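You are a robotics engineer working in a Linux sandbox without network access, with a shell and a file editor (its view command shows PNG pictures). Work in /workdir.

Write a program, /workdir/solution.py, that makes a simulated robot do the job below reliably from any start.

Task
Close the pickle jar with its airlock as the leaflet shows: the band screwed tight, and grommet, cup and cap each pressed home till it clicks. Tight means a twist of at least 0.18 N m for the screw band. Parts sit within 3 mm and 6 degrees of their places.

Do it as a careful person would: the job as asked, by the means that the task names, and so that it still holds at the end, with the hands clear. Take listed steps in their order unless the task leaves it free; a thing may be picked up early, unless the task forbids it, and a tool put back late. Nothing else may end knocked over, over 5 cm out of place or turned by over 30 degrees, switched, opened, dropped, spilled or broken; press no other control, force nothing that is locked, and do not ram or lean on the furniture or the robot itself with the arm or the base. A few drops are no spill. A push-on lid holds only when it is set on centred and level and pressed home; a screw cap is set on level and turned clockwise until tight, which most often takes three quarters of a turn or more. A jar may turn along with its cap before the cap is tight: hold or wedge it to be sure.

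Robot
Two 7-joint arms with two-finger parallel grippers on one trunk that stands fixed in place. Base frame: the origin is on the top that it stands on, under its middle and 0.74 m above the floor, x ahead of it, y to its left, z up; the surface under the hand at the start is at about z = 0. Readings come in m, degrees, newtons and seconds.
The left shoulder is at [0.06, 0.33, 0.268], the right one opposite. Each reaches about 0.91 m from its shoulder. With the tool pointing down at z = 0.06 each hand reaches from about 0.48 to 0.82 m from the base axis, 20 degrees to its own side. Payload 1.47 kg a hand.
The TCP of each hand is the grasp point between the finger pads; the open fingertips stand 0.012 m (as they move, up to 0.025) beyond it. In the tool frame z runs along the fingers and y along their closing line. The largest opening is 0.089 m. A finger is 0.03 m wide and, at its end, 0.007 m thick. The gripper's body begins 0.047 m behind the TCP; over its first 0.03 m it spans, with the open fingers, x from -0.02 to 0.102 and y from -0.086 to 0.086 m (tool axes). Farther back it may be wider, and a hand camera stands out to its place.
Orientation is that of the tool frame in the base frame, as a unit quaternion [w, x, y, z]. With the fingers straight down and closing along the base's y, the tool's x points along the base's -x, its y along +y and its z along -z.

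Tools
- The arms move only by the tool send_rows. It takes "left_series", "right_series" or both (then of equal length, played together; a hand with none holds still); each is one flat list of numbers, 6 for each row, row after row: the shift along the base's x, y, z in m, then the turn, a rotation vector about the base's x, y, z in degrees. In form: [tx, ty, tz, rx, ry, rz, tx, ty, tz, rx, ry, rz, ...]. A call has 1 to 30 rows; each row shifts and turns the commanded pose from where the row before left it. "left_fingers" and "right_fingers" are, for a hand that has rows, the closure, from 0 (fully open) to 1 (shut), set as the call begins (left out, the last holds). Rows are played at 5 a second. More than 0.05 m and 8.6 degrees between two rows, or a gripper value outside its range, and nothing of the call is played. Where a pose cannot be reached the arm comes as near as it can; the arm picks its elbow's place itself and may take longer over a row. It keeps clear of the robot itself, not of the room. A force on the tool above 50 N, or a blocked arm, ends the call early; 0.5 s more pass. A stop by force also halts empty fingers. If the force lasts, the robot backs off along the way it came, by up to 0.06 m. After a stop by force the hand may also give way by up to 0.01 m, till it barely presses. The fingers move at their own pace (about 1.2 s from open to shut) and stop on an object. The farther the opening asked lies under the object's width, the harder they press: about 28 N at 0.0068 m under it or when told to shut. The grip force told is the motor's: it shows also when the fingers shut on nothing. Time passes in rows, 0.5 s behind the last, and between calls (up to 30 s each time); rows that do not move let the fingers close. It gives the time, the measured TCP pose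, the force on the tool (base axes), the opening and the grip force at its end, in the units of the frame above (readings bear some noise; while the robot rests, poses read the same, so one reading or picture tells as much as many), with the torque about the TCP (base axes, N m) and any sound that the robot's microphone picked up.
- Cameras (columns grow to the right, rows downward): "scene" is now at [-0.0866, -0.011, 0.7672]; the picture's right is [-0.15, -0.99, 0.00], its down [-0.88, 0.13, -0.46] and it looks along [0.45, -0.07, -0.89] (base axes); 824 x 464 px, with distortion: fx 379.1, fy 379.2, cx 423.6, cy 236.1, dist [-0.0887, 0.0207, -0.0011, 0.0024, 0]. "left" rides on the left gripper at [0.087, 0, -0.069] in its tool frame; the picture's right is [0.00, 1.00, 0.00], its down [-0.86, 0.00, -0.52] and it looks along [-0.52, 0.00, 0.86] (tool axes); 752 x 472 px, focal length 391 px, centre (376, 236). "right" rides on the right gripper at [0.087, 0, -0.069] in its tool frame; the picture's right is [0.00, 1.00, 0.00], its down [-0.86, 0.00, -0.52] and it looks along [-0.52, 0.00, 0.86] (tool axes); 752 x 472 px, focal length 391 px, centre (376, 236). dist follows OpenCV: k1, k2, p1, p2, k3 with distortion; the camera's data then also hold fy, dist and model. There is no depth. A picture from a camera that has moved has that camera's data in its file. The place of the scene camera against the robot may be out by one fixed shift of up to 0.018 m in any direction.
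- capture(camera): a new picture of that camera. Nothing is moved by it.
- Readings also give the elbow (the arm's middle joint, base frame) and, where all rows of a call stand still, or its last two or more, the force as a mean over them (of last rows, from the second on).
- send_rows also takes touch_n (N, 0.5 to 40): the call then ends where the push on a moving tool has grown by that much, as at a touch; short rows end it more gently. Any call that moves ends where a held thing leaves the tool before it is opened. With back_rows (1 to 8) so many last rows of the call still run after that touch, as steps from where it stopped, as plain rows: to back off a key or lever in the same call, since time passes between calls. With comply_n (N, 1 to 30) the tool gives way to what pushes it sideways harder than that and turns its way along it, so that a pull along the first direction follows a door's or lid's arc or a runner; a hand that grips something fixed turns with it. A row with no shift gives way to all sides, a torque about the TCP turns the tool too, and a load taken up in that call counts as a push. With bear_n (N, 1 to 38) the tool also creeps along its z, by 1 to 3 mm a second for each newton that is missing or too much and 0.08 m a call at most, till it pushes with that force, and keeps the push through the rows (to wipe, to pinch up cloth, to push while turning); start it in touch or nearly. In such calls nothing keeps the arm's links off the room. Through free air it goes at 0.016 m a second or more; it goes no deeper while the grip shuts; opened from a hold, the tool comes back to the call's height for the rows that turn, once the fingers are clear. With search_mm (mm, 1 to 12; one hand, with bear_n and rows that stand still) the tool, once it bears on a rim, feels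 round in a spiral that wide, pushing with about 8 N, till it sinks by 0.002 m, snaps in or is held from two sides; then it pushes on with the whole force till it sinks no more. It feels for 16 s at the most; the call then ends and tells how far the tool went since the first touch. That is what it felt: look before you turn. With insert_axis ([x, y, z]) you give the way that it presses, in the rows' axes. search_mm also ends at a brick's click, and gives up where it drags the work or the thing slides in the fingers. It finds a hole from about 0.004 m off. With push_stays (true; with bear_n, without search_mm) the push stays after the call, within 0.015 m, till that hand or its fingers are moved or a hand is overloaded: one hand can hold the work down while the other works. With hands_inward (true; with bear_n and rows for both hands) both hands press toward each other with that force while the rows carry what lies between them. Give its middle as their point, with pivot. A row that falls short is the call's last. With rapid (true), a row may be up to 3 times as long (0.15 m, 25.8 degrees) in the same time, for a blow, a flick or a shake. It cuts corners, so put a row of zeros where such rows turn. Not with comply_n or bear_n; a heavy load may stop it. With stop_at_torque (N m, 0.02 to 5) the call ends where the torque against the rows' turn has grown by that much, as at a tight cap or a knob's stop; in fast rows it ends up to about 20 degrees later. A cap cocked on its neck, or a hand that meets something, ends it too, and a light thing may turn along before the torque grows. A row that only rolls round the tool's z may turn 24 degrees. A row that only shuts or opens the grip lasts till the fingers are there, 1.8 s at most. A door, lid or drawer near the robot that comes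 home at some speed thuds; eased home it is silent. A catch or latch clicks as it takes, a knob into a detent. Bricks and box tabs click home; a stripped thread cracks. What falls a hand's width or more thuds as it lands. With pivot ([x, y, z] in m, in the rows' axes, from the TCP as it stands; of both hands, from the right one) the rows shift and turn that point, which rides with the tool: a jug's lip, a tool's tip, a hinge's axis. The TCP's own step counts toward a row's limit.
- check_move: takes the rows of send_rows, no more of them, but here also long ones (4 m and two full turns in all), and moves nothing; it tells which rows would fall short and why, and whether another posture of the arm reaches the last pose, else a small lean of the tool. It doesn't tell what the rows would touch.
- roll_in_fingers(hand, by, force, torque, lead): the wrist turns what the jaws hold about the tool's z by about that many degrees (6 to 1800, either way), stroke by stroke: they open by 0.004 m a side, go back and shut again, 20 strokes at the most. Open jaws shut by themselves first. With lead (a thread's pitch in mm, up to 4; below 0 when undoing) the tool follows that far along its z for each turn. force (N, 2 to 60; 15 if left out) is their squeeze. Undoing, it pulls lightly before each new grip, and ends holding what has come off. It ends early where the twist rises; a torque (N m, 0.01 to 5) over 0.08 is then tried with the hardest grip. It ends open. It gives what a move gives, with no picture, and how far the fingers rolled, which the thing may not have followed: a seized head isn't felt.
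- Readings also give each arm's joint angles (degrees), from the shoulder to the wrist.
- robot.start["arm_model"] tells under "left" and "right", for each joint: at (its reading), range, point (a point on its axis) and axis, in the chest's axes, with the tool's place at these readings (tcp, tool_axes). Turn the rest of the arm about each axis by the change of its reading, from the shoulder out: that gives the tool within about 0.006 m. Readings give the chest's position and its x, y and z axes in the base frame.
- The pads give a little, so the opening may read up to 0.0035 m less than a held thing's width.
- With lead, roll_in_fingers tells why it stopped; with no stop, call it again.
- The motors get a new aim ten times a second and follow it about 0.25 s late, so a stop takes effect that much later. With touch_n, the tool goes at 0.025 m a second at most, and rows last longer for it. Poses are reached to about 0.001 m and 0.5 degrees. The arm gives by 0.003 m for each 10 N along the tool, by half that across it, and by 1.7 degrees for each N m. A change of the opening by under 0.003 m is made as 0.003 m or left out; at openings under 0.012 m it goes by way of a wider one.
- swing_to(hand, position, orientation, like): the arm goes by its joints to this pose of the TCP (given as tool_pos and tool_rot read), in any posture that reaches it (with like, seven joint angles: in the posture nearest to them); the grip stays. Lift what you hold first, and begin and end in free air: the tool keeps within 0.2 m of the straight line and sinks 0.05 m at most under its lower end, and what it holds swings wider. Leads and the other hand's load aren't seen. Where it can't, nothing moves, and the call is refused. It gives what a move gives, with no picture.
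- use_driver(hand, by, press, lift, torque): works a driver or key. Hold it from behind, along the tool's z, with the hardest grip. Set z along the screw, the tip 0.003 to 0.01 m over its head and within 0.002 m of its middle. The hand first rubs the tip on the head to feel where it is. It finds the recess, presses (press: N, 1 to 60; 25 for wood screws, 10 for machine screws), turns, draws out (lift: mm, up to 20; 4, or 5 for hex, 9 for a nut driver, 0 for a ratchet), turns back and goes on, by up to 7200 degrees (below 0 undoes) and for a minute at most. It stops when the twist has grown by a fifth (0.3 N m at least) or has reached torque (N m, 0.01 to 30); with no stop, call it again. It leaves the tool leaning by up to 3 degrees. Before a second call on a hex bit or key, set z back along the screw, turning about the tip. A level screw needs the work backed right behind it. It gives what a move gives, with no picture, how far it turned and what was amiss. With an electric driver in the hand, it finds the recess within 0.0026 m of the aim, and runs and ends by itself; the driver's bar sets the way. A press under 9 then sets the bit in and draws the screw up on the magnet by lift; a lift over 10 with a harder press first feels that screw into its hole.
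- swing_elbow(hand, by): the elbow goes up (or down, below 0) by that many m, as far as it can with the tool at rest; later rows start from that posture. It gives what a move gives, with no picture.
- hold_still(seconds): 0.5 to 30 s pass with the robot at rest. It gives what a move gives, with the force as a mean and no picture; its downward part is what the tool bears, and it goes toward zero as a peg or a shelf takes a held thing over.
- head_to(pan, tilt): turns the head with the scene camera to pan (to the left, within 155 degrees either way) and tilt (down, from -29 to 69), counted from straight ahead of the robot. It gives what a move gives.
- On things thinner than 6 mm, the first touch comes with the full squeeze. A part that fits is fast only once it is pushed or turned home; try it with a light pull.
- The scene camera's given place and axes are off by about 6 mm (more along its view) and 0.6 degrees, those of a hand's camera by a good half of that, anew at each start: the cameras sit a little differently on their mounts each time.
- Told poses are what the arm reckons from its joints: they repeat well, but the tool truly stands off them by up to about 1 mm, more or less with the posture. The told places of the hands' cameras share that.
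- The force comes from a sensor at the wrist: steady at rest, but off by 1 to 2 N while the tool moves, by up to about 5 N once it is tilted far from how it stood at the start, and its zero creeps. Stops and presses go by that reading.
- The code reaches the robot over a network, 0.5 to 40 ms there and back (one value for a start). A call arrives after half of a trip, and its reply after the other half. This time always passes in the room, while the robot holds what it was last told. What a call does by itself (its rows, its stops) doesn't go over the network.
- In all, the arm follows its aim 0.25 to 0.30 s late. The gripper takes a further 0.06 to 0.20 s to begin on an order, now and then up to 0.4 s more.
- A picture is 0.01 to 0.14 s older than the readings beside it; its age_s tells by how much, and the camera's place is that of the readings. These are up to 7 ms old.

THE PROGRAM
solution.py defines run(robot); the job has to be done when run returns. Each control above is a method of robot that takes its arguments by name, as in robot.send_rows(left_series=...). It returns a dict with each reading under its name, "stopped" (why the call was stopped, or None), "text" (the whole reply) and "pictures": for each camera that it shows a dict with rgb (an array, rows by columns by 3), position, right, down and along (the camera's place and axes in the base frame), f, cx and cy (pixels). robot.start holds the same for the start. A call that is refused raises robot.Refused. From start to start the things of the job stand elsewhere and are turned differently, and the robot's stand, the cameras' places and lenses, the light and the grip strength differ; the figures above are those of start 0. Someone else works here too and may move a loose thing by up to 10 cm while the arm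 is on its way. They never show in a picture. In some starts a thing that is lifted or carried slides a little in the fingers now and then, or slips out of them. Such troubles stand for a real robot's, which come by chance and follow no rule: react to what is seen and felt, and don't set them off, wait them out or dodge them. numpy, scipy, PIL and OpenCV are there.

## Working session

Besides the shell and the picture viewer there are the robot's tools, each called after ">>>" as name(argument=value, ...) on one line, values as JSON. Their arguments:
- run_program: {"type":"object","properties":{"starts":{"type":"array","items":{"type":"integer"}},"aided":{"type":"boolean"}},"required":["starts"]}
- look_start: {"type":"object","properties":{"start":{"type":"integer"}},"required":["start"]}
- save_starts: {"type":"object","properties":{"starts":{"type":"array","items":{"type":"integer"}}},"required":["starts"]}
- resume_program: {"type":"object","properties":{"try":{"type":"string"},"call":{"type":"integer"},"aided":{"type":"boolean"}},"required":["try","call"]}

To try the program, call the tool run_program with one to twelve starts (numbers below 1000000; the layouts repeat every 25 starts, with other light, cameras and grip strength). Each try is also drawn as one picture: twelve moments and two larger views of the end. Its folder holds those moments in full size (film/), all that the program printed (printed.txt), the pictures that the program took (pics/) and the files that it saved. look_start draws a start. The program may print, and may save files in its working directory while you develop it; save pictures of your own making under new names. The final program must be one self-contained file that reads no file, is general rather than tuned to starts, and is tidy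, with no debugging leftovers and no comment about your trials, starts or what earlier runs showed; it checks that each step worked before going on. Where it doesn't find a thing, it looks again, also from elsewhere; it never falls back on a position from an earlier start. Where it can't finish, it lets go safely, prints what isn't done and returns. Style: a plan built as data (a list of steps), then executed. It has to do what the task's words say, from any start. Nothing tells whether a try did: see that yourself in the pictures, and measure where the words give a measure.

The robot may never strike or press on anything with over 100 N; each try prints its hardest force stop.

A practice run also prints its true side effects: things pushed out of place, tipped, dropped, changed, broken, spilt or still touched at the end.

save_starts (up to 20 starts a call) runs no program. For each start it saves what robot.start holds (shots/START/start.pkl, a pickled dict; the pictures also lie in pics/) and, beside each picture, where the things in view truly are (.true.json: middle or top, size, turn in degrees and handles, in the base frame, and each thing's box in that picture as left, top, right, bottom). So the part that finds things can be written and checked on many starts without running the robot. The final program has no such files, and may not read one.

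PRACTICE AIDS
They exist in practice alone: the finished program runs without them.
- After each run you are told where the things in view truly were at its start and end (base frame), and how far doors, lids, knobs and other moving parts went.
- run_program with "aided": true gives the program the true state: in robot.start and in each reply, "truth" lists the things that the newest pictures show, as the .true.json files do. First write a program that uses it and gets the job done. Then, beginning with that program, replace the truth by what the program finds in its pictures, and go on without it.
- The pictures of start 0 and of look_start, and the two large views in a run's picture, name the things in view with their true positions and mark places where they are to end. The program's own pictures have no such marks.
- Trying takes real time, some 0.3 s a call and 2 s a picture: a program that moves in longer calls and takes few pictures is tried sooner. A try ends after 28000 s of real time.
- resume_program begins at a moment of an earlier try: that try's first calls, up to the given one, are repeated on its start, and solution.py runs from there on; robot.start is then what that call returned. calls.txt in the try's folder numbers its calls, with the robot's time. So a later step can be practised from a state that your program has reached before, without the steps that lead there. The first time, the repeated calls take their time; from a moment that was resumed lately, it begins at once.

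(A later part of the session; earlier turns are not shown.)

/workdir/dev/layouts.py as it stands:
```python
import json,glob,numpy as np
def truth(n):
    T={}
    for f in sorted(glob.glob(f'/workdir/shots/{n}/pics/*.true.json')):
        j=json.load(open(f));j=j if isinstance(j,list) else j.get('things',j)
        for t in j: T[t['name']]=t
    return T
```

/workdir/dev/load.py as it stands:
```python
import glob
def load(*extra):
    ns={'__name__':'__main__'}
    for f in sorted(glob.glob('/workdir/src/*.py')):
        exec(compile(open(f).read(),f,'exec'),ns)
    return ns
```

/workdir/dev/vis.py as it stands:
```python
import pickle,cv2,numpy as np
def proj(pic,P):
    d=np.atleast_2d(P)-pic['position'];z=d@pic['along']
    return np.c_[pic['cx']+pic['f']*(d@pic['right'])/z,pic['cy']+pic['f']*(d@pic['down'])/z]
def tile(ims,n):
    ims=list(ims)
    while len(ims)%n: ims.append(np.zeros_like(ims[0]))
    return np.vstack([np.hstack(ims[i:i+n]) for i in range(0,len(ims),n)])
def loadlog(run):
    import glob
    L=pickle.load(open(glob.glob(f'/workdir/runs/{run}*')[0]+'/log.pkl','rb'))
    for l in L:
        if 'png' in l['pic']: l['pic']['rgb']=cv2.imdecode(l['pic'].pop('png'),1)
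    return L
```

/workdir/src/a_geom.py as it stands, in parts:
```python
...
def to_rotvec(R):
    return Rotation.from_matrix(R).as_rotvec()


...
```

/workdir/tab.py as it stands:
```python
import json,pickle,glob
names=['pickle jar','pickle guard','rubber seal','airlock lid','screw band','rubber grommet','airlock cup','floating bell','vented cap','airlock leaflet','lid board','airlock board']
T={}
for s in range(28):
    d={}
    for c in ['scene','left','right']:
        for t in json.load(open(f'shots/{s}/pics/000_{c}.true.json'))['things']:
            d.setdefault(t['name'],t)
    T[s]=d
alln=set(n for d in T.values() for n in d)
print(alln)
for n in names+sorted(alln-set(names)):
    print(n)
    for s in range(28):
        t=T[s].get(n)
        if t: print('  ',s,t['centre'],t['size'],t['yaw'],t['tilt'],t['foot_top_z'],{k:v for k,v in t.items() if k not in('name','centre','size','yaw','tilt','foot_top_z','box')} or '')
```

View /workdir/tmp/a.png

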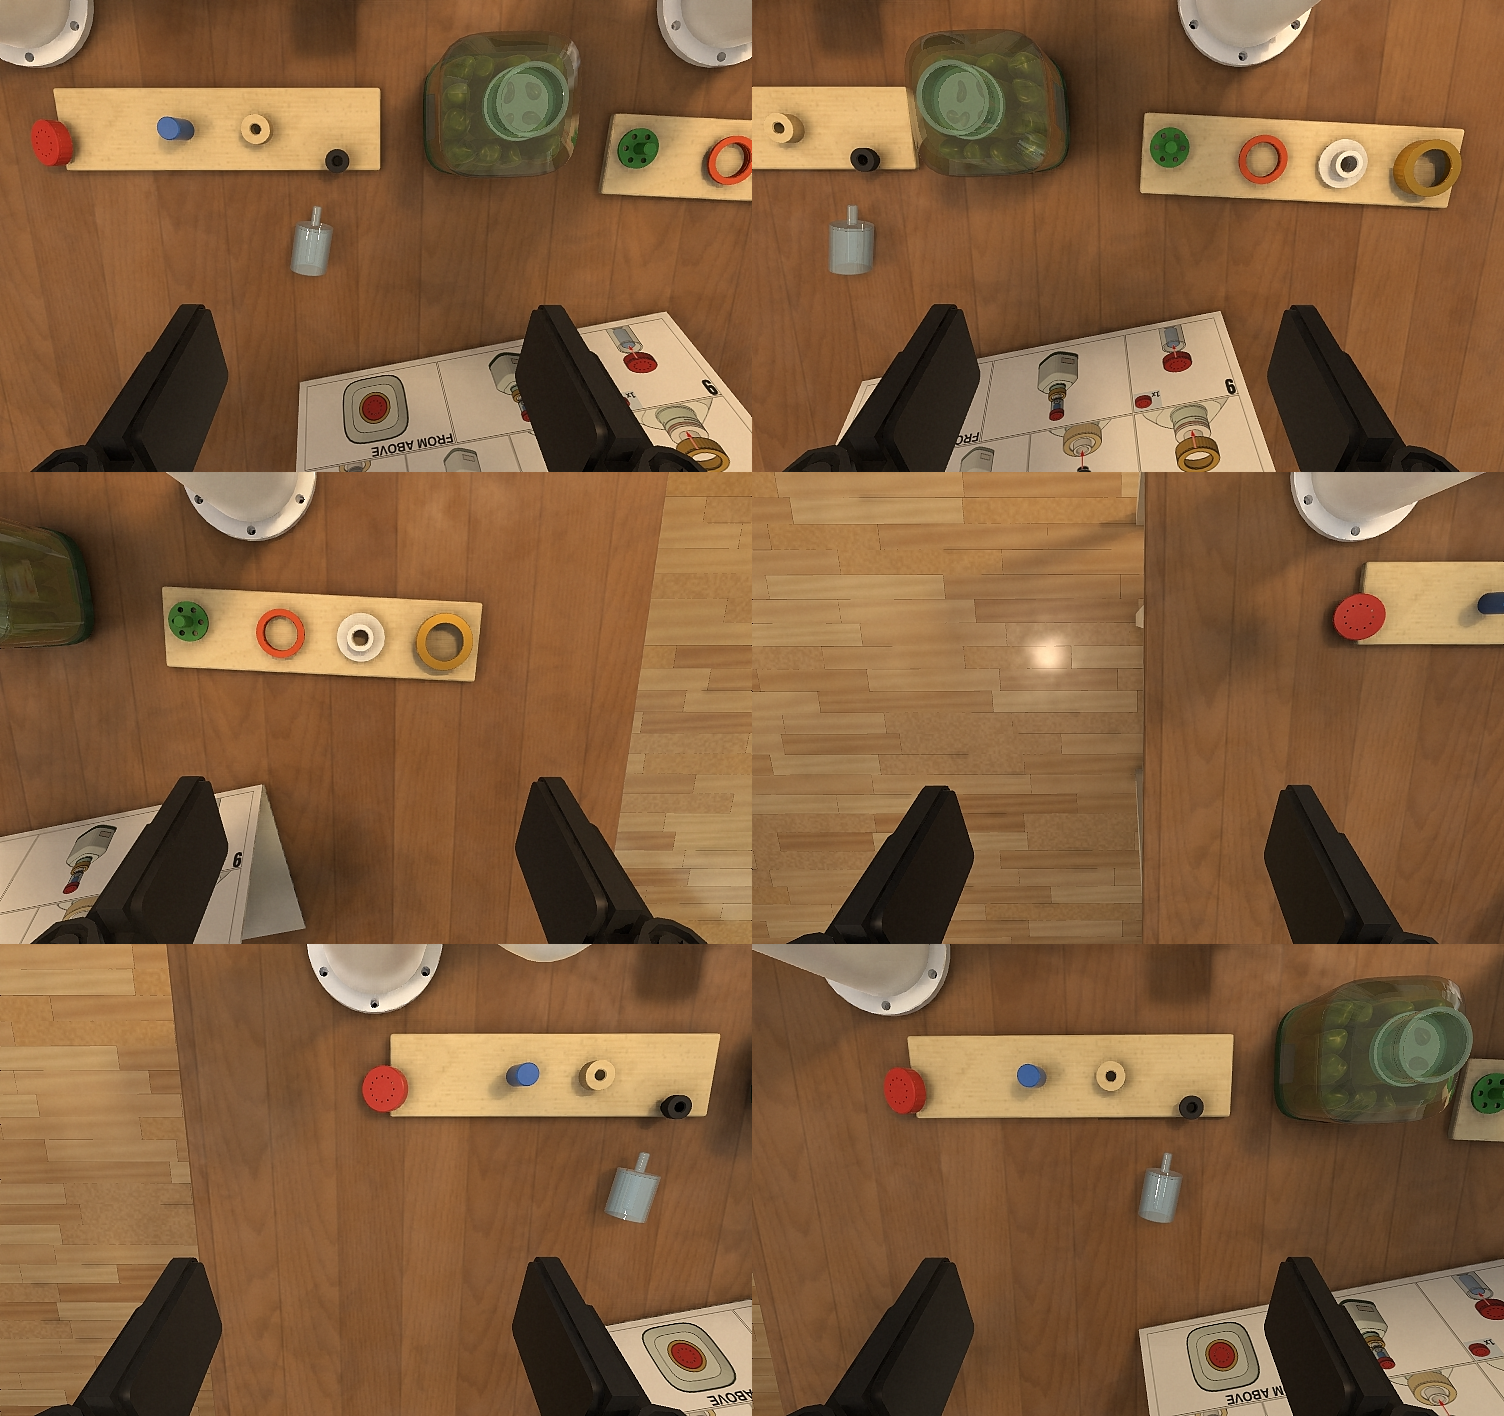

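```bash
cd /workdir/dev; cat > q.py <<'E'
from vis import *
L=loadlog('025_start26')
ims=[]
for l in L:
    if '|' in l['tag'] and not l['tag'].startswith('survey'):
        im=l['pic']['rgb'][236-110:236+110,376-110:376+110,::-1]
        ims.append(cv2.resize(im,None,fx=1.4,fy=1.4,interpolation=cv2.INTER_CUBIC))
cv2.imwrite('../tmp/a.png',tile(ims,5))
E
python3 q.py; cd ..; python3 tab.py | head -60
```

```text
{'floating bell', 'pickle guard', 'vented cap', 'airlock board', 'screw band', 'airlock cup', 'pickle jar', 'airlock lid', 'lid board', 'rubber seal', 'rubber grommet', 'airlock leaflet', 'filter jug'}
pickle jar
   0 [0.244, -0.091, 0.07] [0.113, 0.113, 0.14] -93.0 0 [0.0, 0.14] 
   1 [0.169, 0.104, 0.07] [0.113, 0.113, 0.14] 92.0 0 [0.0, 0.14] 
   2 [0.227, -0.164, 0.07] [0.113, 0.113, 0.14] -104.0 0 [0.0, 0.14] 
   3 [0.325, -0.195, 0.07] [0.113, 0.113, 0.14] 156.0 0 [0.0, 0.14] 
   4 [0.272, -0.146, 0.07] [0.113, 0.113, 0.14] 172.0 0 [0.0, 0.14] 
   5 [0.178, -0.2, 0.07] [0.113, 0.113, 0.14] 22.0 0 [0.0, 0.14] 
   6 [0.286, -0.143, 0.07] [0.113, 0.113, 0.14] 177.0 0 [0.0, 0.14] 
   7 [0.205, -0.142, 0.07] [0.113, 0.113, 0.14] -92.0 0 [0.0, 0.14] 
   8 [0.294, -0.151, 0.07] [0.113, 0.113, 0.14] -89.0 0 [0.0, 0.14] 
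   9 [0.233, -0.171, 0.07] [0.113, 0.113, 0.14] -90.0 0 [0.0, 0.14] 
   10 [0.287, -0.199, 0.07] [0.113, 0.113, 0.14] 97.0 0 [0.0, 0.14] 
   11 [0.232, -0.162, 0.07] [0.113, 0.113, 0.14] -171.0 0 [0.0, 0.14] 
   12 [0.316, -0.155, 0.07] [0.113, 0.113, 0.14] -6.0 0 [0.0, 0.14] 
   13 [0.304, -0.152, 0.07] [0.113, 0.113, 0.14] -168.0 0 [0.0, 0.14] 
   14 [0.238, -0.165, 0.07] [0.113, 0.113, 0.14] 89.0 0 [0.0, 0.14] 
   15 [0.193, 0.102, 0.07] [0.113, 0.113, 0.14] -88.0 0 [0.0, 0.14] 
   16 [0.155, -0.003, 0.07] [0.113, 0.113, 0.14] 117.0 0 [0.0, 0.14] 
   17 [0.302, -0.162, 0.07] [0.113, 0.113, 0.14] -91.0 0 [0.0, 0.14] 
   18 [0.243, -0.153, 0.07] [0.113, 0.113, 0.14] -81.0 0 [0.0, 0.14] 
   19 [0.284, -0.137, 0.07] [0.113, 0.113, 0.14] -76.0 0 [0.0, 0.14] 
   20 [0.276, -0.212, 0.07] [0.113, 0.113, 0.14] -98.0 0 [0.0, 0.14] 
   21 [0.277, -0.112, 0.07] [0.113, 0.113, 0.14] 85.0 0 [0.0, 0.14] 
   22 [0.333, -0.143, 0.07] [0.113, 0.113, 0.14] 85.0 0 [0.0, 0.14] 
   23 [0.287, -0.155, 0.07] [0.113, 0.113, 0.14] -90.0 0 [0.0, 0.14] 
   24 [0.205, -0.217, 0.07] [0.113, 0.113, 0.14] -94.0 0 [0.0, 0.14] 
   25 [0.244, -0.091, 0.07] [0.113, 0.113, 0.14] -93.0 0 [0.0, 0.14] 
   26 [0.169, 0.104, 0.07] [0.113, 0.113, 0.14] 92.0 0 [0.0, 0.14] 
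   27 [0.227, -0.164, 0.07] [0.113, 0.113, 0.14] -104.0 0 [0.0, 0.14] 
pickle guard
   0 [0.195, 0.051, 0.021] [0.039, 0.039, 0.021] -165.0 0 [0.01, 0.031] 
   1 [0.2, 0.262, 0.021] [0.039, 0.039, 0.021] 148.0 0 [0.01, 0.031] 
   2 [0.265, -0.041, 0.021] [0.039, 0.039, 0.021] -19.0 0 [0.01, 0.031] 
   3 [0.206, -0.102, 0.021] [0.039, 0.039, 0.021] 8.0 0 [0.01, 0.031] 
   4 [0.193, -0.02, 0.019] [0.039, 0.039, 0.021] 72.0 32 [-0.003, 0.041] 
   5 [0.187, -0.085, 0.021] [0.039, 0.039, 0.021] 47.0 0 [0.01, 0.031] 
   6 [0.243, -0.04, 0.021] [0.039, 0.039, 0.021] -108.0 0 [0.01, 0.031] 
   7 [0.214, -0.015, 0.021] [0.039, 0.039, 0.021] 0.0 0 [0.01, 0.031] 
   8 [0.28, -0.044, 0.021] [0.039, 0.039, 0.021] -101.0 0 [0.01, 0.031] 
   9 [0.253, -0.021, 0.021] [0.039, 0.039, 0.021] 57.0 0 [0.01, 0.031] 
   10 [0.182, -0.022, 0.021] [0.039, 0.039, 0.021] -162.0 0 [0.01, 0.031] 
   11 [0.186, -0.044, 0.019] [0.039, 0.039, 0.021] 23.0 31 [-0.003, 0.041] 
   12 [0.279, -0.047, 0.018] [0.039, 0.039, 0.021] -79.0 30 [-0.003, 0.039] 
   13 [0.245, 0.017, 0.021] [0.039, 0.039, 0.021] -90.0 0 [0.01, 0.031] 
   14 [0.146, -0.04, 0.017] [0.039, 0.039, 0.021] 147.0 22 [-0.003, 0.037] 
   15 [0.217, 0.213, 0.021] [0.039, 0.039, 0.021] 111.0 0 [0.01, 0.031] 
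   16 [0.197, 0.132, 0.021] [0.039, 0.039, 0.021] -76.0 0 [0.01, 0.031] 
   17 [0.283, -0.054, 0.017] [0.039, 0.039, 0.021] 73.0 23 [-0.002, 0.036] 
   18 [0.227, -0.047, 0.021] [0.039, 0.039, 0.021] 15.0 0 [0.01, 0.031] 
   19 [0.15, -0.013, 0.021] [0.039, 0.039, 0.021] -115.0 0 [0.01, 0.031] 
   20 [0.207, -0.086, 0.021] [0.039, 0.039, 0.021] -133.0 0 [0.01, 0.031] 
   21 [0.251, -0.013, 0.018] [0.039, 0.039, 0.021] 169.0 27 [-0.002, 0.038] 
   22 [0.275, -0.034, 0.021] [0.039, 0.039, 0.021] -65.0 0 [0.01, 0.031] 
   23 [0.277, -0.062, 0.017] [0.039, 0.039, 0.021] 90.0 25 [-0.004, 0.039] 
   24 [0.197, -0.105, 0.021] [0.039, 0.039, 0.021] 126.0 0 [0.01, 0.031] 
   25 [0.195, 0.051, 0.021] [0.039, 0.039, 0.021] -165.0 0 [0.01, 0.031] 
   26 [0.2, 0.262, 0.021] [0.039, 0.039, 0.021] 148.0 0 [0.01, 0.031] 
   27 [0.265, -0.041, 0.021] [0.039, 0.039, 0.021] -19.0 0 [0.01, 0.031] 
rubber seal
```

View /workdir/tmp/a.png

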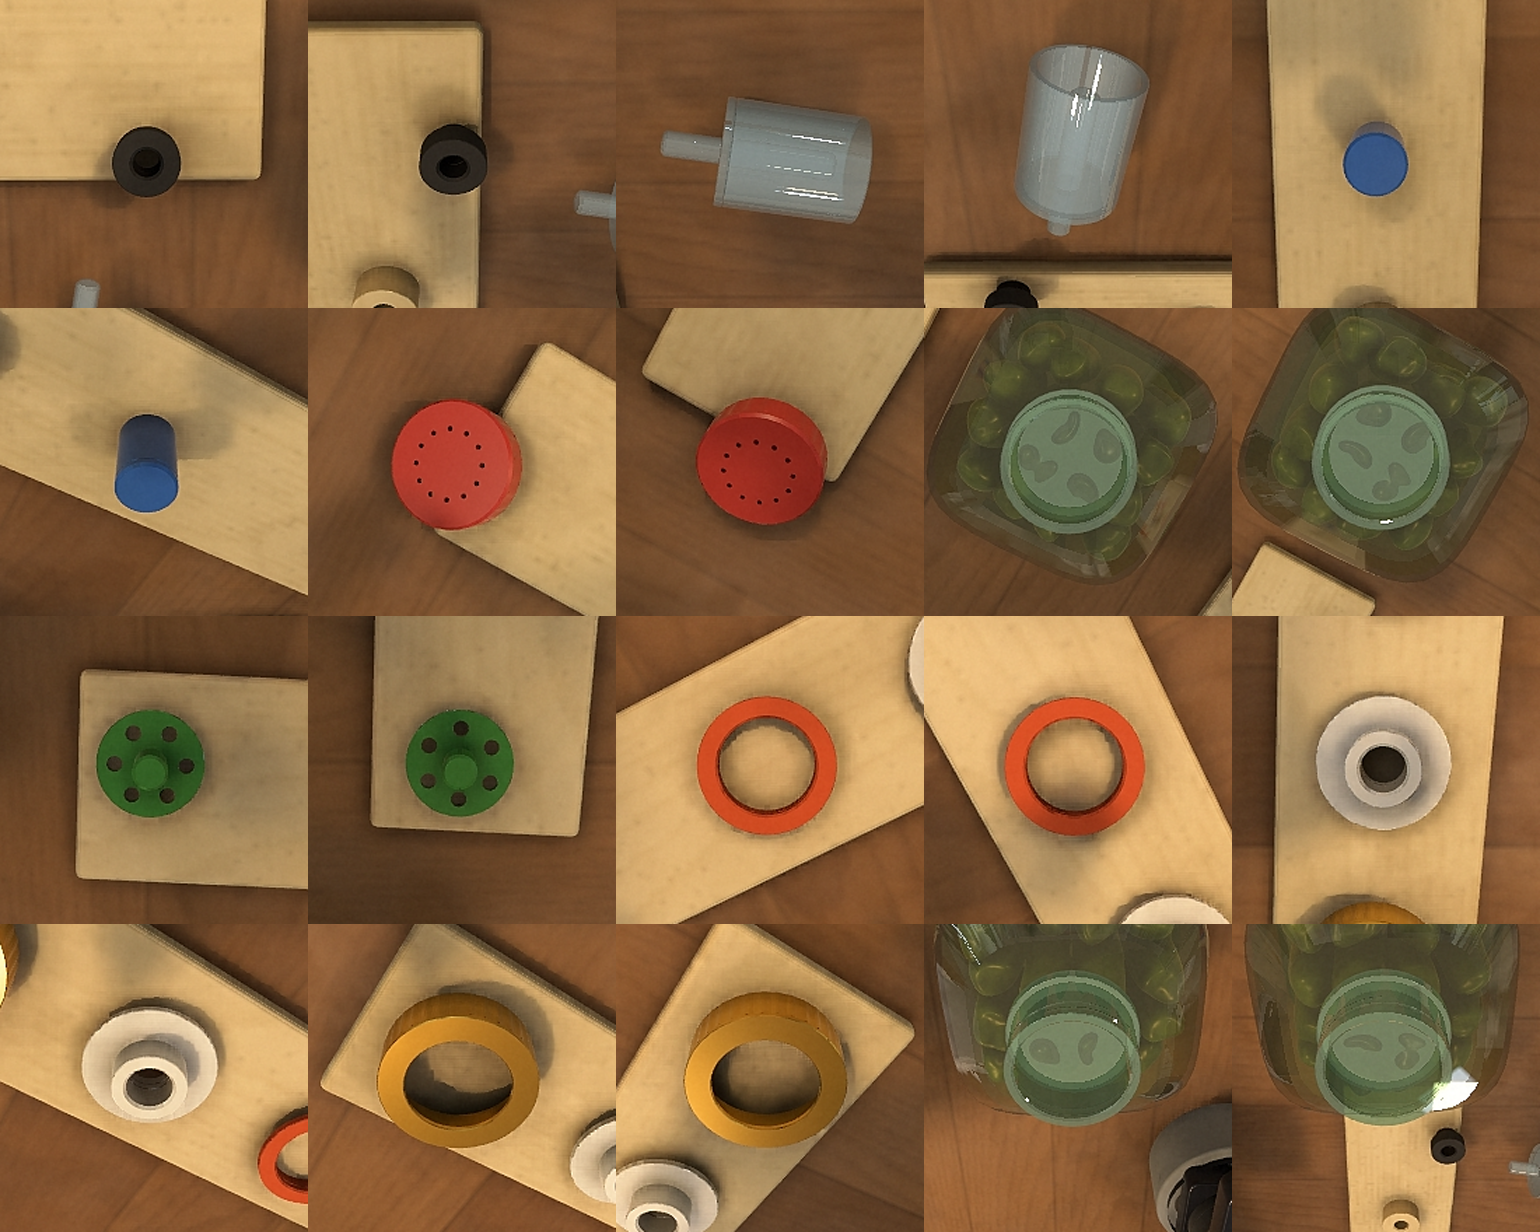

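```bash
cd /workdir/dev; cat > q.py <<'E'
from layouts import *
import cv2
from vis import tile
col={'pickle guard':(0,160,0),'rubber seal':(0,100,255),'airlock lid':(255,255,255),'screw band':(0,170,220),'rubber grommet':(0,0,0),'airlock cup':(230,200,160),'floating bell':(255,60,0),'vented cap':(0,0,220),'pickle jar':(60,110,60),'lid board':(130,190,220),'airlock board':(130,190,220),'airlock leaflet':(200,200,200),'filter jug':(255,0,255)}
ims=[]
S=260
def px(p): return (int(190-p[1]*S*1.0),int(185-p[0]*S))
for n in range(25):
    T=truth(n)
    im=np.full((200,370,3),(70,100,140),np.uint8)
    for k in sorted(T,key=lambda k:-T[k]['size'][0]):
        t=T[k];c=np.array(t['centre']);s=np.array(t['size'])/2;a=np.radians(t['yaw'])
        if k=='filter jug': print(n,t)
        if s[0]>.04:
            R=np.array([[np.cos(a),-np.sin(a)],[np.sin(a),np.cos(a)]])
            P=[px(c[:2]+R@(s[:2]*m)) for m in ([1,1],[1,-1],[-1,-1],[-1,1])]
            cv2.fillPoly(im,[np.array(P)],col[k])
        else:
            cv2.circle(im,px(c),int(s[0]*S+.5),col[k],-1)
            if t['tilt']>3 and k!='airlock cup': cv2.putText(im,str(t['tilt']),(px(c)[0]-5,px(c)[1]+20),0,.35,(255,255,0))
    for y in(.33,-.33): cv2.circle(im,px((.06,y)),int(.063*S),(230,230,230),-1)
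    cv2.circle(im,px((0,0)),8,(30,30,30),-1)
    cv2.putText(im,str(n),(3,15),0,.5,(255,255,255));ims.append(im)
cv2.imwrite('../tmp/a.png',tile(ims,4))
print(truth(0)['airlock cup'])
for n in (6,11,14,15,18,21): print(n,truth(n)['floating bell'])
E
python3 q.py
```

```text
19 {'name': 'filter jug', 'centre': [0.854, -0.01, 0.235], 'size': [0.168, 0.116, 0.15], 'yaw': 0.0, 'tilt': 0, 'foot_top_z': [0.16, 0.31]}
24 {'name': 'filter jug', 'centre': [0.854, -0.06, 0.235], 'size': [0.168, 0.116, 0.15], 'yaw': 0.0, 'tilt': 0, 'foot_top_z': [0.16, 0.31]}
{'name': 'airlock cup', 'centre': [0.263, -0.328, 0.019], 'size': [0.038, 0.038, 0.068], 'yaw': -28.0, 'tilt': 90, 'foot_top_z': [0.0, 0.038], 'box': [535, 225, 557, 256]}
6 {'name': 'floating bell', 'centre': [0.214, -0.22, 0.01], 'size': [0.021, 0.021, 0.031], 'yaw': -7.0, 'tilt': 88, 'foot_top_z': [-0.004, 0.024], 'box': [481, 251, 496, 261]}Traceback (most recent call last):
  File "/workdir/dev/q.py", line 26, in <module>
    for n in (6,11,14,15,18,21): print(n,truth(n)['floating bell'])
                                         ~~~~~~~~^^^^^^^^^^^^^^^^^
KeyError: 'floating bell'
```

View /workdir/tmp/a.png

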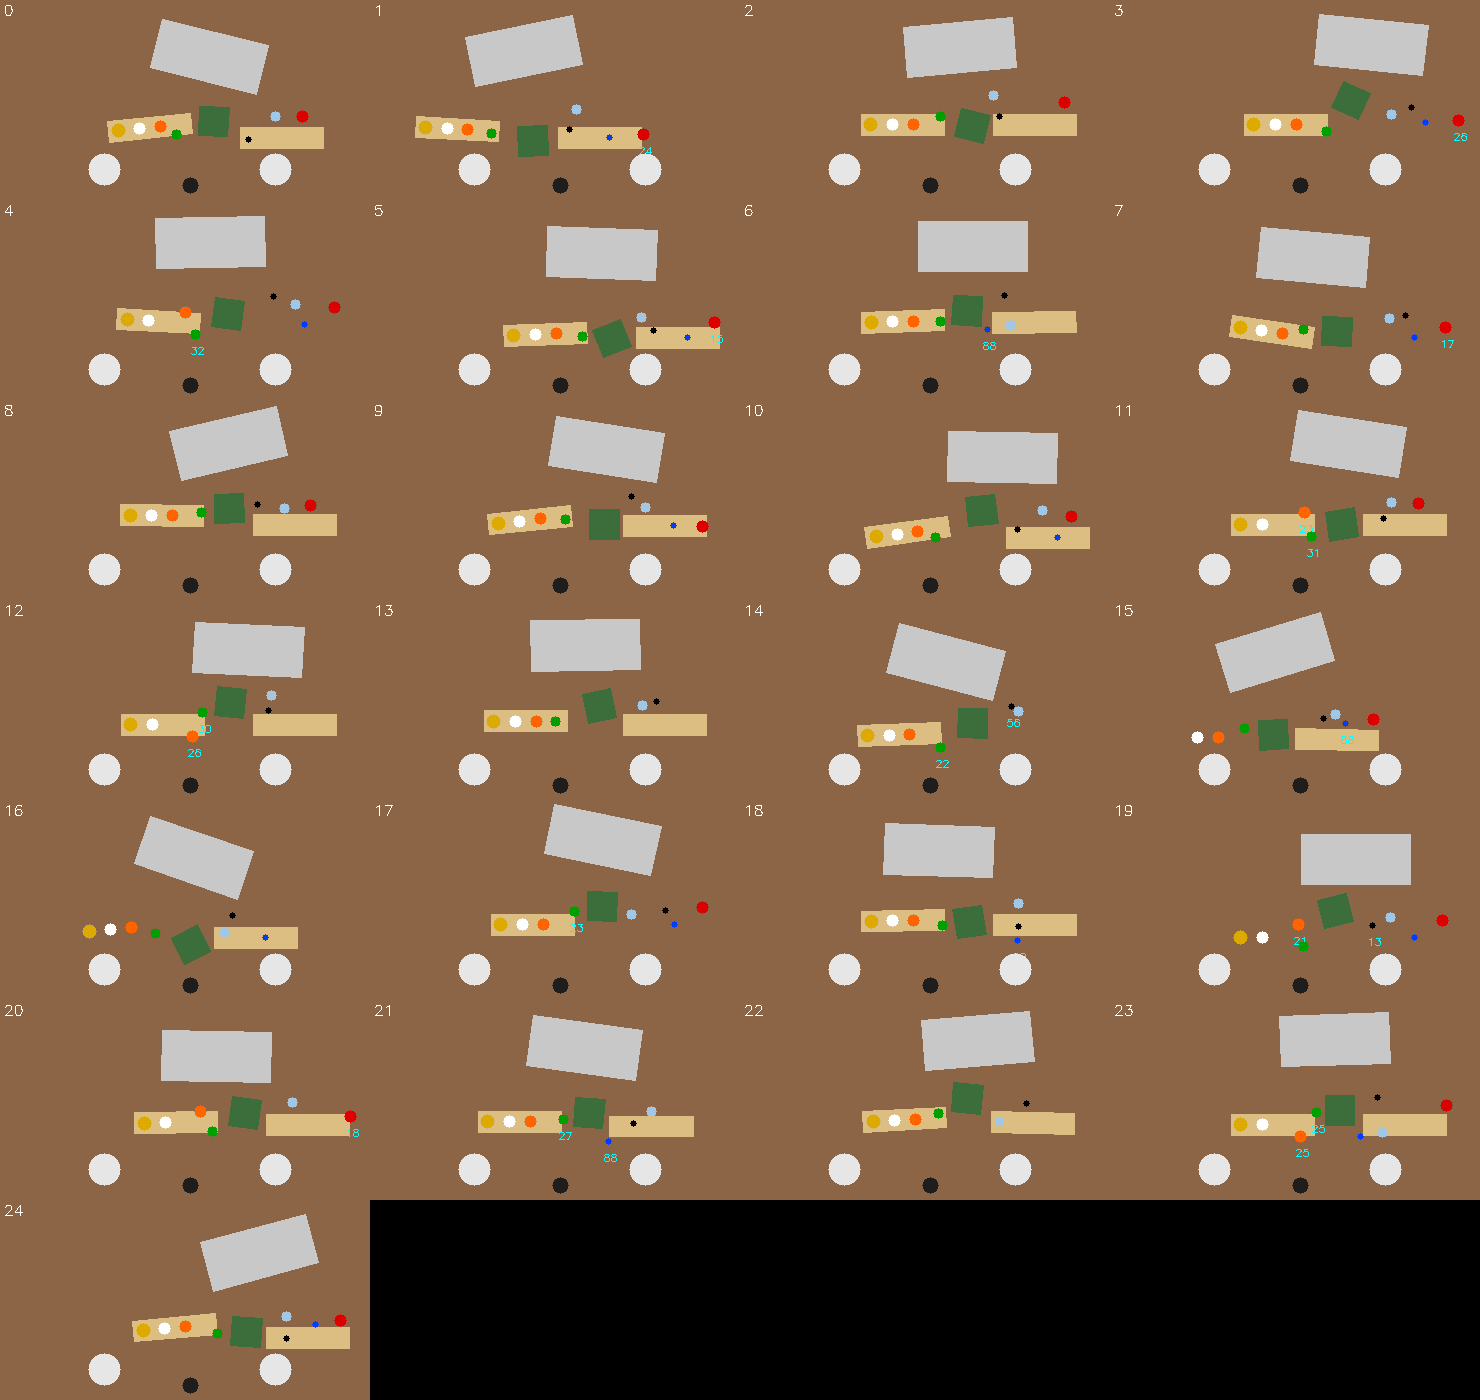

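```bash
cd /workdir/dev; cat > q.py <<'E'
from vis import *
for r in ('011','012','014','015','016','017','021','022','023','024'):
    try: L=loadlog(r);print(r,[l['tag'] for l in L])
    except Exception as e: print(r,e)
E
python3 q.py; cat ba.py
```

```text
011 ['scene', 'far', 'far', 'far', 'far', 'pickle jar|3|90', 'pickle jar|3|270', 'pickle jar|31|0', 'pickle jar|31|90', 'pickle jar|31|180', 'pickle jar|31|270', 'pickle jar|62|120', 'pickle jar|62|180', 'pickle jar|62|240', 'pickle jar|62|300', 'pickle guard|31|270', 'pickle guard|62|240', 'pickle guard|62|300', 'rubber seal|3|90', 'rubber seal|31|0', 'rubber seal|31|90', 'rubber seal|31|180', 'rubber seal|31|270', 'rubber seal|62|60', 'rubber seal|62|120', 'rubber seal|62|180', 'rubber seal|62|240', 'rubber seal|62|300', 'airlock lid|3|90', 'airlock lid|3|270', 'airlock lid|31|0', 'airlock lid|31|270', 'airlock lid|62|60', 'airlock lid|62|120', 'airlock lid|62|180', 'airlock lid|62|240', 'screw band|3|270', 'screw band|62|120', 'screw band|62|180', 'screw band|62|240', 'w|0.089', 'w|0.07', 'w|0.055', 'w|0.04', 'w|0.02', 'w|0', 'far', 'far', 'far', 'far', 'pickle jar|3|90', 'pickle jar|3|270', 'pickle jar|31|0', 'pickle jar|31|90', 'pickle jar|31|180', 'pickle jar|31|270', 'pickle jar|62|0', 'pickle jar|62|120', 'pickle jar|62|180', 'pickle jar|62|240', 'pickle jar|62|300', 'airlock cup|3|90', 'airlock cup|3|270', 'airlock cup|31|0', 'airlock cup|31|90', 'airlock cup|31|270', 'airlock cup|62|120', 'airlock cup|62|240', 'vented cap|31|0', 'vented cap|31|90', 'vented cap|31|180', 'vented cap|31|270', 'vented cap|62|60', 'vented cap|62|120', 'vented cap|62|180', 'vented cap|62|240', 'floating bell|3|270', 'floating bell|62|120', 'floating bell|62|180', 'w|0.089', 'w|0.07', 'w|0.055', 'w|0.04', 'w|0.02', 'w|0']
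012 ['scene', 'far', 'pickle guard|hover', 'pickle guard|open', 'pickle guard|held', 'pickle guard|own', 'pickle guard|under10', 'pickle guard|under35', 'pickle guard|under60', 'pickle guard|under85', 'airlock lid|hover', 'airlock lid|open', 'airlock lid|held', 'airlock lid|own', 'airlock lid|under10', 'airlock lid|under35', 'airlock lid|under60', 'airlock lid|under85', 'vented cap|hover', 'vented cap|open', 'vented cap|held', 'vented cap|own', 'vented cap|under10', 'vented cap|under35', 'vented cap|under60', 'vented cap|under85']
014 ['scene', 'far', 'screw band|hover', 'screw band|open', 'screw band|held', 'screw band|own', 'screw band|under10', 'screw band|under35', 'screw band|under85', 'rubber grommet|hover', 'rubber grommet|open', 'rubber grommet|held', 'rubber grommet|own', 'rubber grommet|under10', 'rubber grommet|under35', 'rubber grommet|under85', 'floating bell|hover', 'floating bell|open', 'floating bell|held', 'floating bell|own', 'floating bell|under10', 'floating bell|under35', 'floating bell|under85', 'rubber seal|hover', 'rubber seal|open', 'rubber seal|held', 'rubber seal|own', 'rubber seal|under10', 'rubber seal|under35', 'rubber seal|under85', 'sq0.033', 'sq0.03', 'sq0.026', 'sq0.02', 'sq0.04', 'sq0.043', 'sq0.046']
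015 ['scene', 'pickle guard|hover', 'pickle guard|open', 'pickle guard|held', 'guard over', 'guard near', 'guard in', 'guard out', 'rubber seal|hover', 'rubber seal|open', 'rubber seal|held', 'sq0.025', 'sq0.02', 'sq0.015', 'sq0.01', 'sq0', 'seal over', 'seal near', 'seal in', 'seal out', 'airlock lid|hover', 'airlock lid|open', 'airlock lid|held', 'lid over', 'lid near', 'lid in', 'lid out', 'screw band|hover', 'screw band|open', 'screw band|held', 'band over', 'band near', 'band in']
016 ['scene', 'w0.03|0', 'w0.03|1', 'w0.03|2', 'w0.03|3', 'w0.03|after', 'w0.03|0', 'w0.03|1', 'w0.03|2', 'w0.03|3', 'w0.03|after', 'w0.022|0', 'w0.022|1', 'w0.022|2', 'w0.022|3', 'w0.022|after', 'w0|0', 'w0|1', 'w0|2', 'w0|3', 'w0|after', 'wall30|open', 'wall30|0', 'wall30|1', 'wall30|2', 'wall30|3', 'wall30|after', 'wall15|open', 'wall15|0', 'wall15|1', 'wall15|2', 'wall15|3', 'wall15|after']
017 ['scene', 'pickle guard|hover', 'pickle guard|open', 'pickle guard|held', 'guard out', 'rubber seal|hover', 'rubber seal|open', 'rubber seal|held', 'seal over', 'seal near', 'seal in', 'seal out', 'airlock lid|hover', 'airlock lid|open', 'airlock lid|held', 'lid over', 'lid in', 'lid out', 'screw band|hover', 'screw band|open', 'screw band|held']
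021 ['band over', 'band in', 'roll0', 'roll1', 'roll2']
022 ['roll0', 'roll1', 'band out', 'rubber grommet|hover', 'rubber grommet|open', 'rubber grommet|held', 'grommet over', 'grommet near', 'grommet in', 'grommet searched', 'grommet out']
023 ['pressed', 'cup hover', 'cup held', 'cup over', 'cup near']
024 ['touch', 'searched', 'bear15', 'bear25', 'bear35', 'cup out', 'floating bell|hover', 'floating bell|open', 'floating bell|held', 'bell over', 'bell near', 'bell in', 'bell out', 'vented cap|hover', 'vented cap|open', 'vented cap|held', 'cap over', 'cap near', 'cap in', 'cap searched', 'capbear15', 'capbear25', 'cap out']
import pickle,cv2,numpy as np,sys
from scipy.optimize import least_squares
from scipy.spatial.transform import Rotation as Rot
import kin2
C=Rot.from_matrix([[0,-.856,-.517],[1,0,0],[0,-.517,.856]]).as_matrix()
def camRt(l):
    pic=l['pic'];R=Rot.from_matrix(np.c_[pic['right'],pic['down'],pic['along']]).as_matrix()
    return R,np.array(l['read'][l['hand']+'_tool_pos'])+R@C.T@[.0867,0,-.06925]
def ba(L,free=6,verbose=True):
    sift=cv2.SIFT_create(3000,contrastThreshold=.012)
    F=[]
    for l in L:
        g=cv2.cvtColor(l['pic']['rgb'],cv2.COLOR_RGB2GRAY)
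        m=np.full(g.shape,255,np.uint8);m[290:,:250]=0;m[290:,500:]=0
        k,de=sift.detectAndCompute(g,m);F.append((np.array([p.pt for p in k])-.25+.0,de))
    RT=[camRt(l) for l in L];bf=cv2.BFMatcher();M=[]
    for i in range(len(L)):
        for j in range(i):
            if np.linalg.norm(RT[i][1]-RT[j][1])>.4 or np.linalg.norm(RT[i][1]-RT[j][1])<.02: continue
            ms=[a for a,b in bf.knnMatch(F[i][1],F[j][1],k=2) if a.distance<.65*b.distance]
            if len(ms)>=8:
                ms=sorted(ms,key=lambda a:a.distance)[:60]
                M+= [(i,j,*F[i][0][a.queryIdx],*F[j][0][a.trainIdx]) for a in ms]
    M=np.array(M);I=M[:,0].astype(int);J=M[:,1].astype(int)
    R=np.array([r for r,t in RT]);T=np.array([t for r,t in RT])
    h=L[0]['hand'];Q=np.radians([l['read'][h+'_joint angles'] for l in L])
    def res(x,keep=slice(None),pts=False):
        dR=Rot.from_rotvec(x[:3]).as_matrix();f=391.1+x[13];c=np.array([375.5,235.5])+x[14:16]
        p0,R0=kin2.frames(h,Q)[-1];p1,R1=kin2.frames(h,Q+x[6:13])[-1];E=R1@np.swapaxes(R0,1,2)
        Rc=E@R@dR;Tc=p1+np.einsum('nij,nj->ni',E,T+R@x[3:6]-p0)
        def ray(K,uv):
            n=(uv-c)/f;n=n*(1+x[16]*(n*n).sum(1,keepdims=True))
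            d=np.einsum('nij,nj->ni',Rc[K],np.c_[n,np.ones(len(K))]);return d/np.linalg.norm(d,axis=1,keepdims=True)
        a=ray(I[keep],M[keep,2:4]);b=ray(J[keep],M[keep,4:6]);B=Tc[J[keep]]-Tc[I[keep]]
        n=np.cross(a,b);nn=np.linalg.norm(n,axis=1);dist=(B*n).sum(1)/nn
        s=(np.cross(B,b)*n).sum(1)/nn**2;t=(np.cross(B,a)*n).sum(1)/nn**2
        if pts: return Tc[I[keep]]+a*s[:,None],s,t,nn
        return dist*f/np.hypot(s,t)
    x=np.zeros(17);P,s,t,nn=res(x,pts=True)
    keep=(s>.08)&(t>.08)&(s<.8)&(nn>.1)&(np.abs(res(x))<25)
    n=free
    for sc in (4,1,.4):
        r=least_squares(lambda y:np.r_[res(np.r_[y,np.zeros(17-n)],keep),y[6:13]*100],x[:n],loss='cauchy',f_scale=sc,x_scale=[.01]*3+[.001]*3+([.001]*7+[1,1,1,.01])[:n-6]);x[:n]=r.x
    e=res(x,keep);P=res(x,keep,True)[0];g=np.abs(e)<1.5
    if verbose:
        tb=g&(np.abs(P[:,2])<.004)
        print('n',keep.sum(),'in',g.sum(),'med',np.median(np.abs(e)).round(3),'rot',np.degrees(x[:3]).round(3),'t',(x[3:6]*1000).round(2),np.degrees(x[6:13]).round(3),x[13:].round(3),'table z',np.median(P[tb,2]).round(5),P[tb,2].std().round(5))
    return x
if __name__=='__main__':
    L=pickle.load(open(sys.argv[1],'rb'));out={}
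    for h in ('left','right'):
        S=[l for l in L if l['hand']==h and not l['tag'].startswith('w|')]
        ba(S);ba(S,17);out[h]=ba(S,13)
    pickle.dump(out,open(sys.argv[1].replace('log','cal'),'wb'))
```

```bash
cd /workdir/dev; cat > q.py <<'E'
from vis import *
ims=[]
for r,tags in (('015',['guard over','guard near']),('017',['seal over','seal near','lid over']),('015',['band over','band near']),('022',['grommet over','grommet near']),('024',['bell over','cap over','cap near'])):
    L=loadlog(r)
    for l in L:
        if l['tag'] in tags:
            im=l['pic']['rgb'][100:460,376-190:376+190,::-1].copy();cv2.putText(im,l['tag']+' %.3f'%l['read'][l['hand']+'_tool_pos'][2],(3,15),0,.5,(255,255,255));ims.append(im)
cv2.imwrite('../tmp/a.png',tile(ims,4))
E
python3 q.py
```

```text
(no output)
```

View /workdir/tmp/a.png

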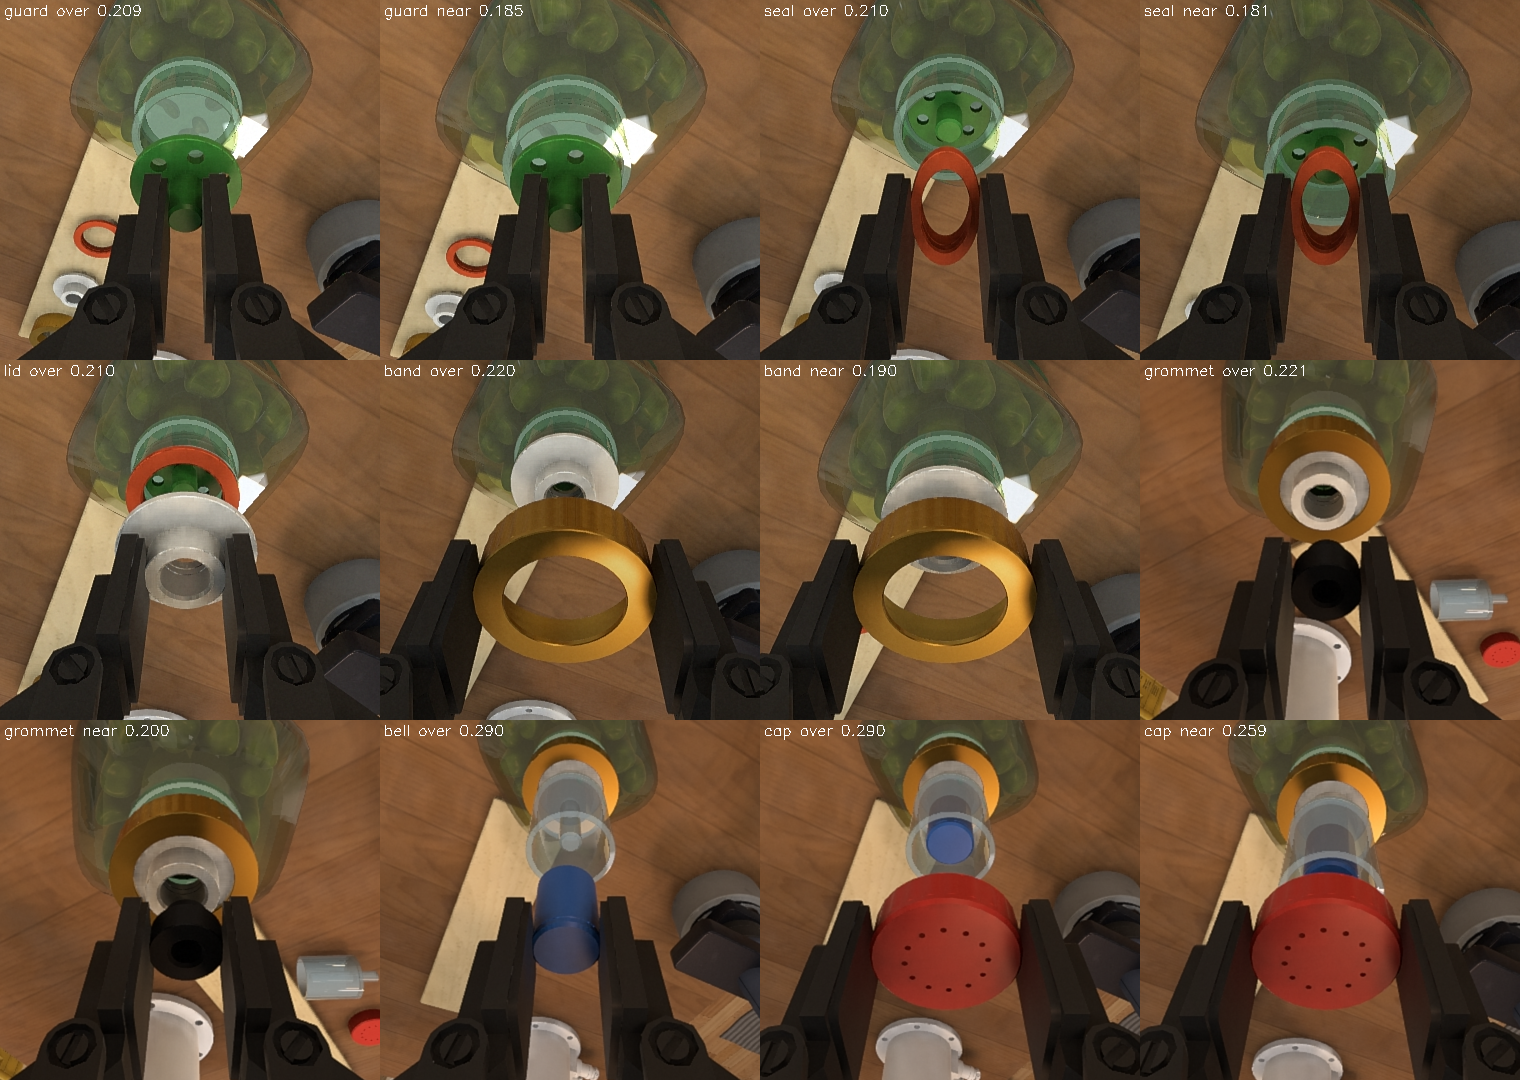

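```bash
cd /workdir/dev; cat > q.py <<'E'
from common import *
from vis import *
C=Rotation.from_matrix([[0,-.856,-.517],[1,0,0],[0,-.517,.856]]).as_matrix()
for n in (0,1,2,3,9,14,18,26):
    s=pickle.load(open(f'../shots/{n}/start.pkl','rb'))
    for h in HANDS:
        p=s['pictures'][h];w,x,y,z=s[h+'_tool_rot'];R=Rotation.from_quat([x,y,z,w]).as_matrix()
        Rc=np.c_[p['right'],p['down'],p['along']]
        print(n,h,((np.array(p['position'])-s[h+'_tool_pos'])@R*1000).round(1),np.degrees(to_rotvec(C.T@R.T@Rc)).round(2),p['f'],p['cx'],p['cy'],p['rgb'].shape,[k for k in p if k not in('rgb','position','right','down','along','f','cx','cy','age_s')])
print(p['right'],p['position'])
E
python3 q.py
```

```text
0 left [ 85.9   1.1 -69.7] [-0.08  0.07 -0.09] 391.1 376.0 236.0 (472, 752, 3) []
0 right [ 87.5  -1.  -70.5] [-0.05  0.08 -0.08] 391.1 376.0 236.0 (472, 752, 3) []
1 left [ 86.9  -1.3 -69.8] [-0.01  0.01 -0.09] 391.1 376.0 236.0 (472, 752, 3) []
1 right [ 86.5   0.9 -70.1] [-0.1  -0.01 -0.05] 391.1 376.0 236.0 (472, 752, 3) []
2 left [ 86.8   0.8 -69.8] [-0.03  0.07 -0.02] 391.1 376.0 236.0 (472, 752, 3) []
2 right [ 86.7  -0.6 -70.2] [ 0.06 -0.06 -0.02] 391.1 376.0 236.0 (472, 752, 3) []
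3 left [ 85.5  -0.4 -70. ] [-0.07  0.03 -0.05] 391.1 376.0 236.0 (472, 752, 3) []
3 right [ 87.7   0.5 -70.4] [-0.05  0.03 -0.03] 391.1 376.0 236.0 (472, 752, 3) []
9 left [ 87.4   0.4 -69.6] [ 0.04 -0.01 -0.01] 391.1 376.0 236.0 (472, 752, 3) []
9 right [ 86.2  -0.5 -70.1] [ 0.06 -0.04  0.  ] 391.1 376.0 236.0 (472, 752, 3) []
14 left [ 87.3  -0.8 -69.8] [-0.   -0.02 -0.01] 391.1 376.0 236.0 (472, 752, 3) []
14 right [ 86.1   0.5 -70.4] [-0.07 -0.01  0.09] 391.1 376.0 236.0 (472, 752, 3) []
18 left [ 87.3   0.5 -69.6] [-0.05  0.06 -0.03] 391.1 376.0 236.0 (472, 752, 3) []
18 right [ 86.7  -0.5 -70.2] [-0.06 -0.05 -0.  ] 391.1 376.0 236.0 (472, 752, 3) []
26 left [ 85.3   0.1 -69.5] [-0.01 -0.   -0.11] 391.1 376.0 236.0 (472, 752, 3) []
26 right [ 87.6   0.2 -70.3] [-0.01 -0.04 -0.08] 391.1 376.0 236.0 (472, 752, 3) []
[-9.0e-04  1.0e+00 -1.3e-03] [ 0.2869 -0.1144  0.4023]
```

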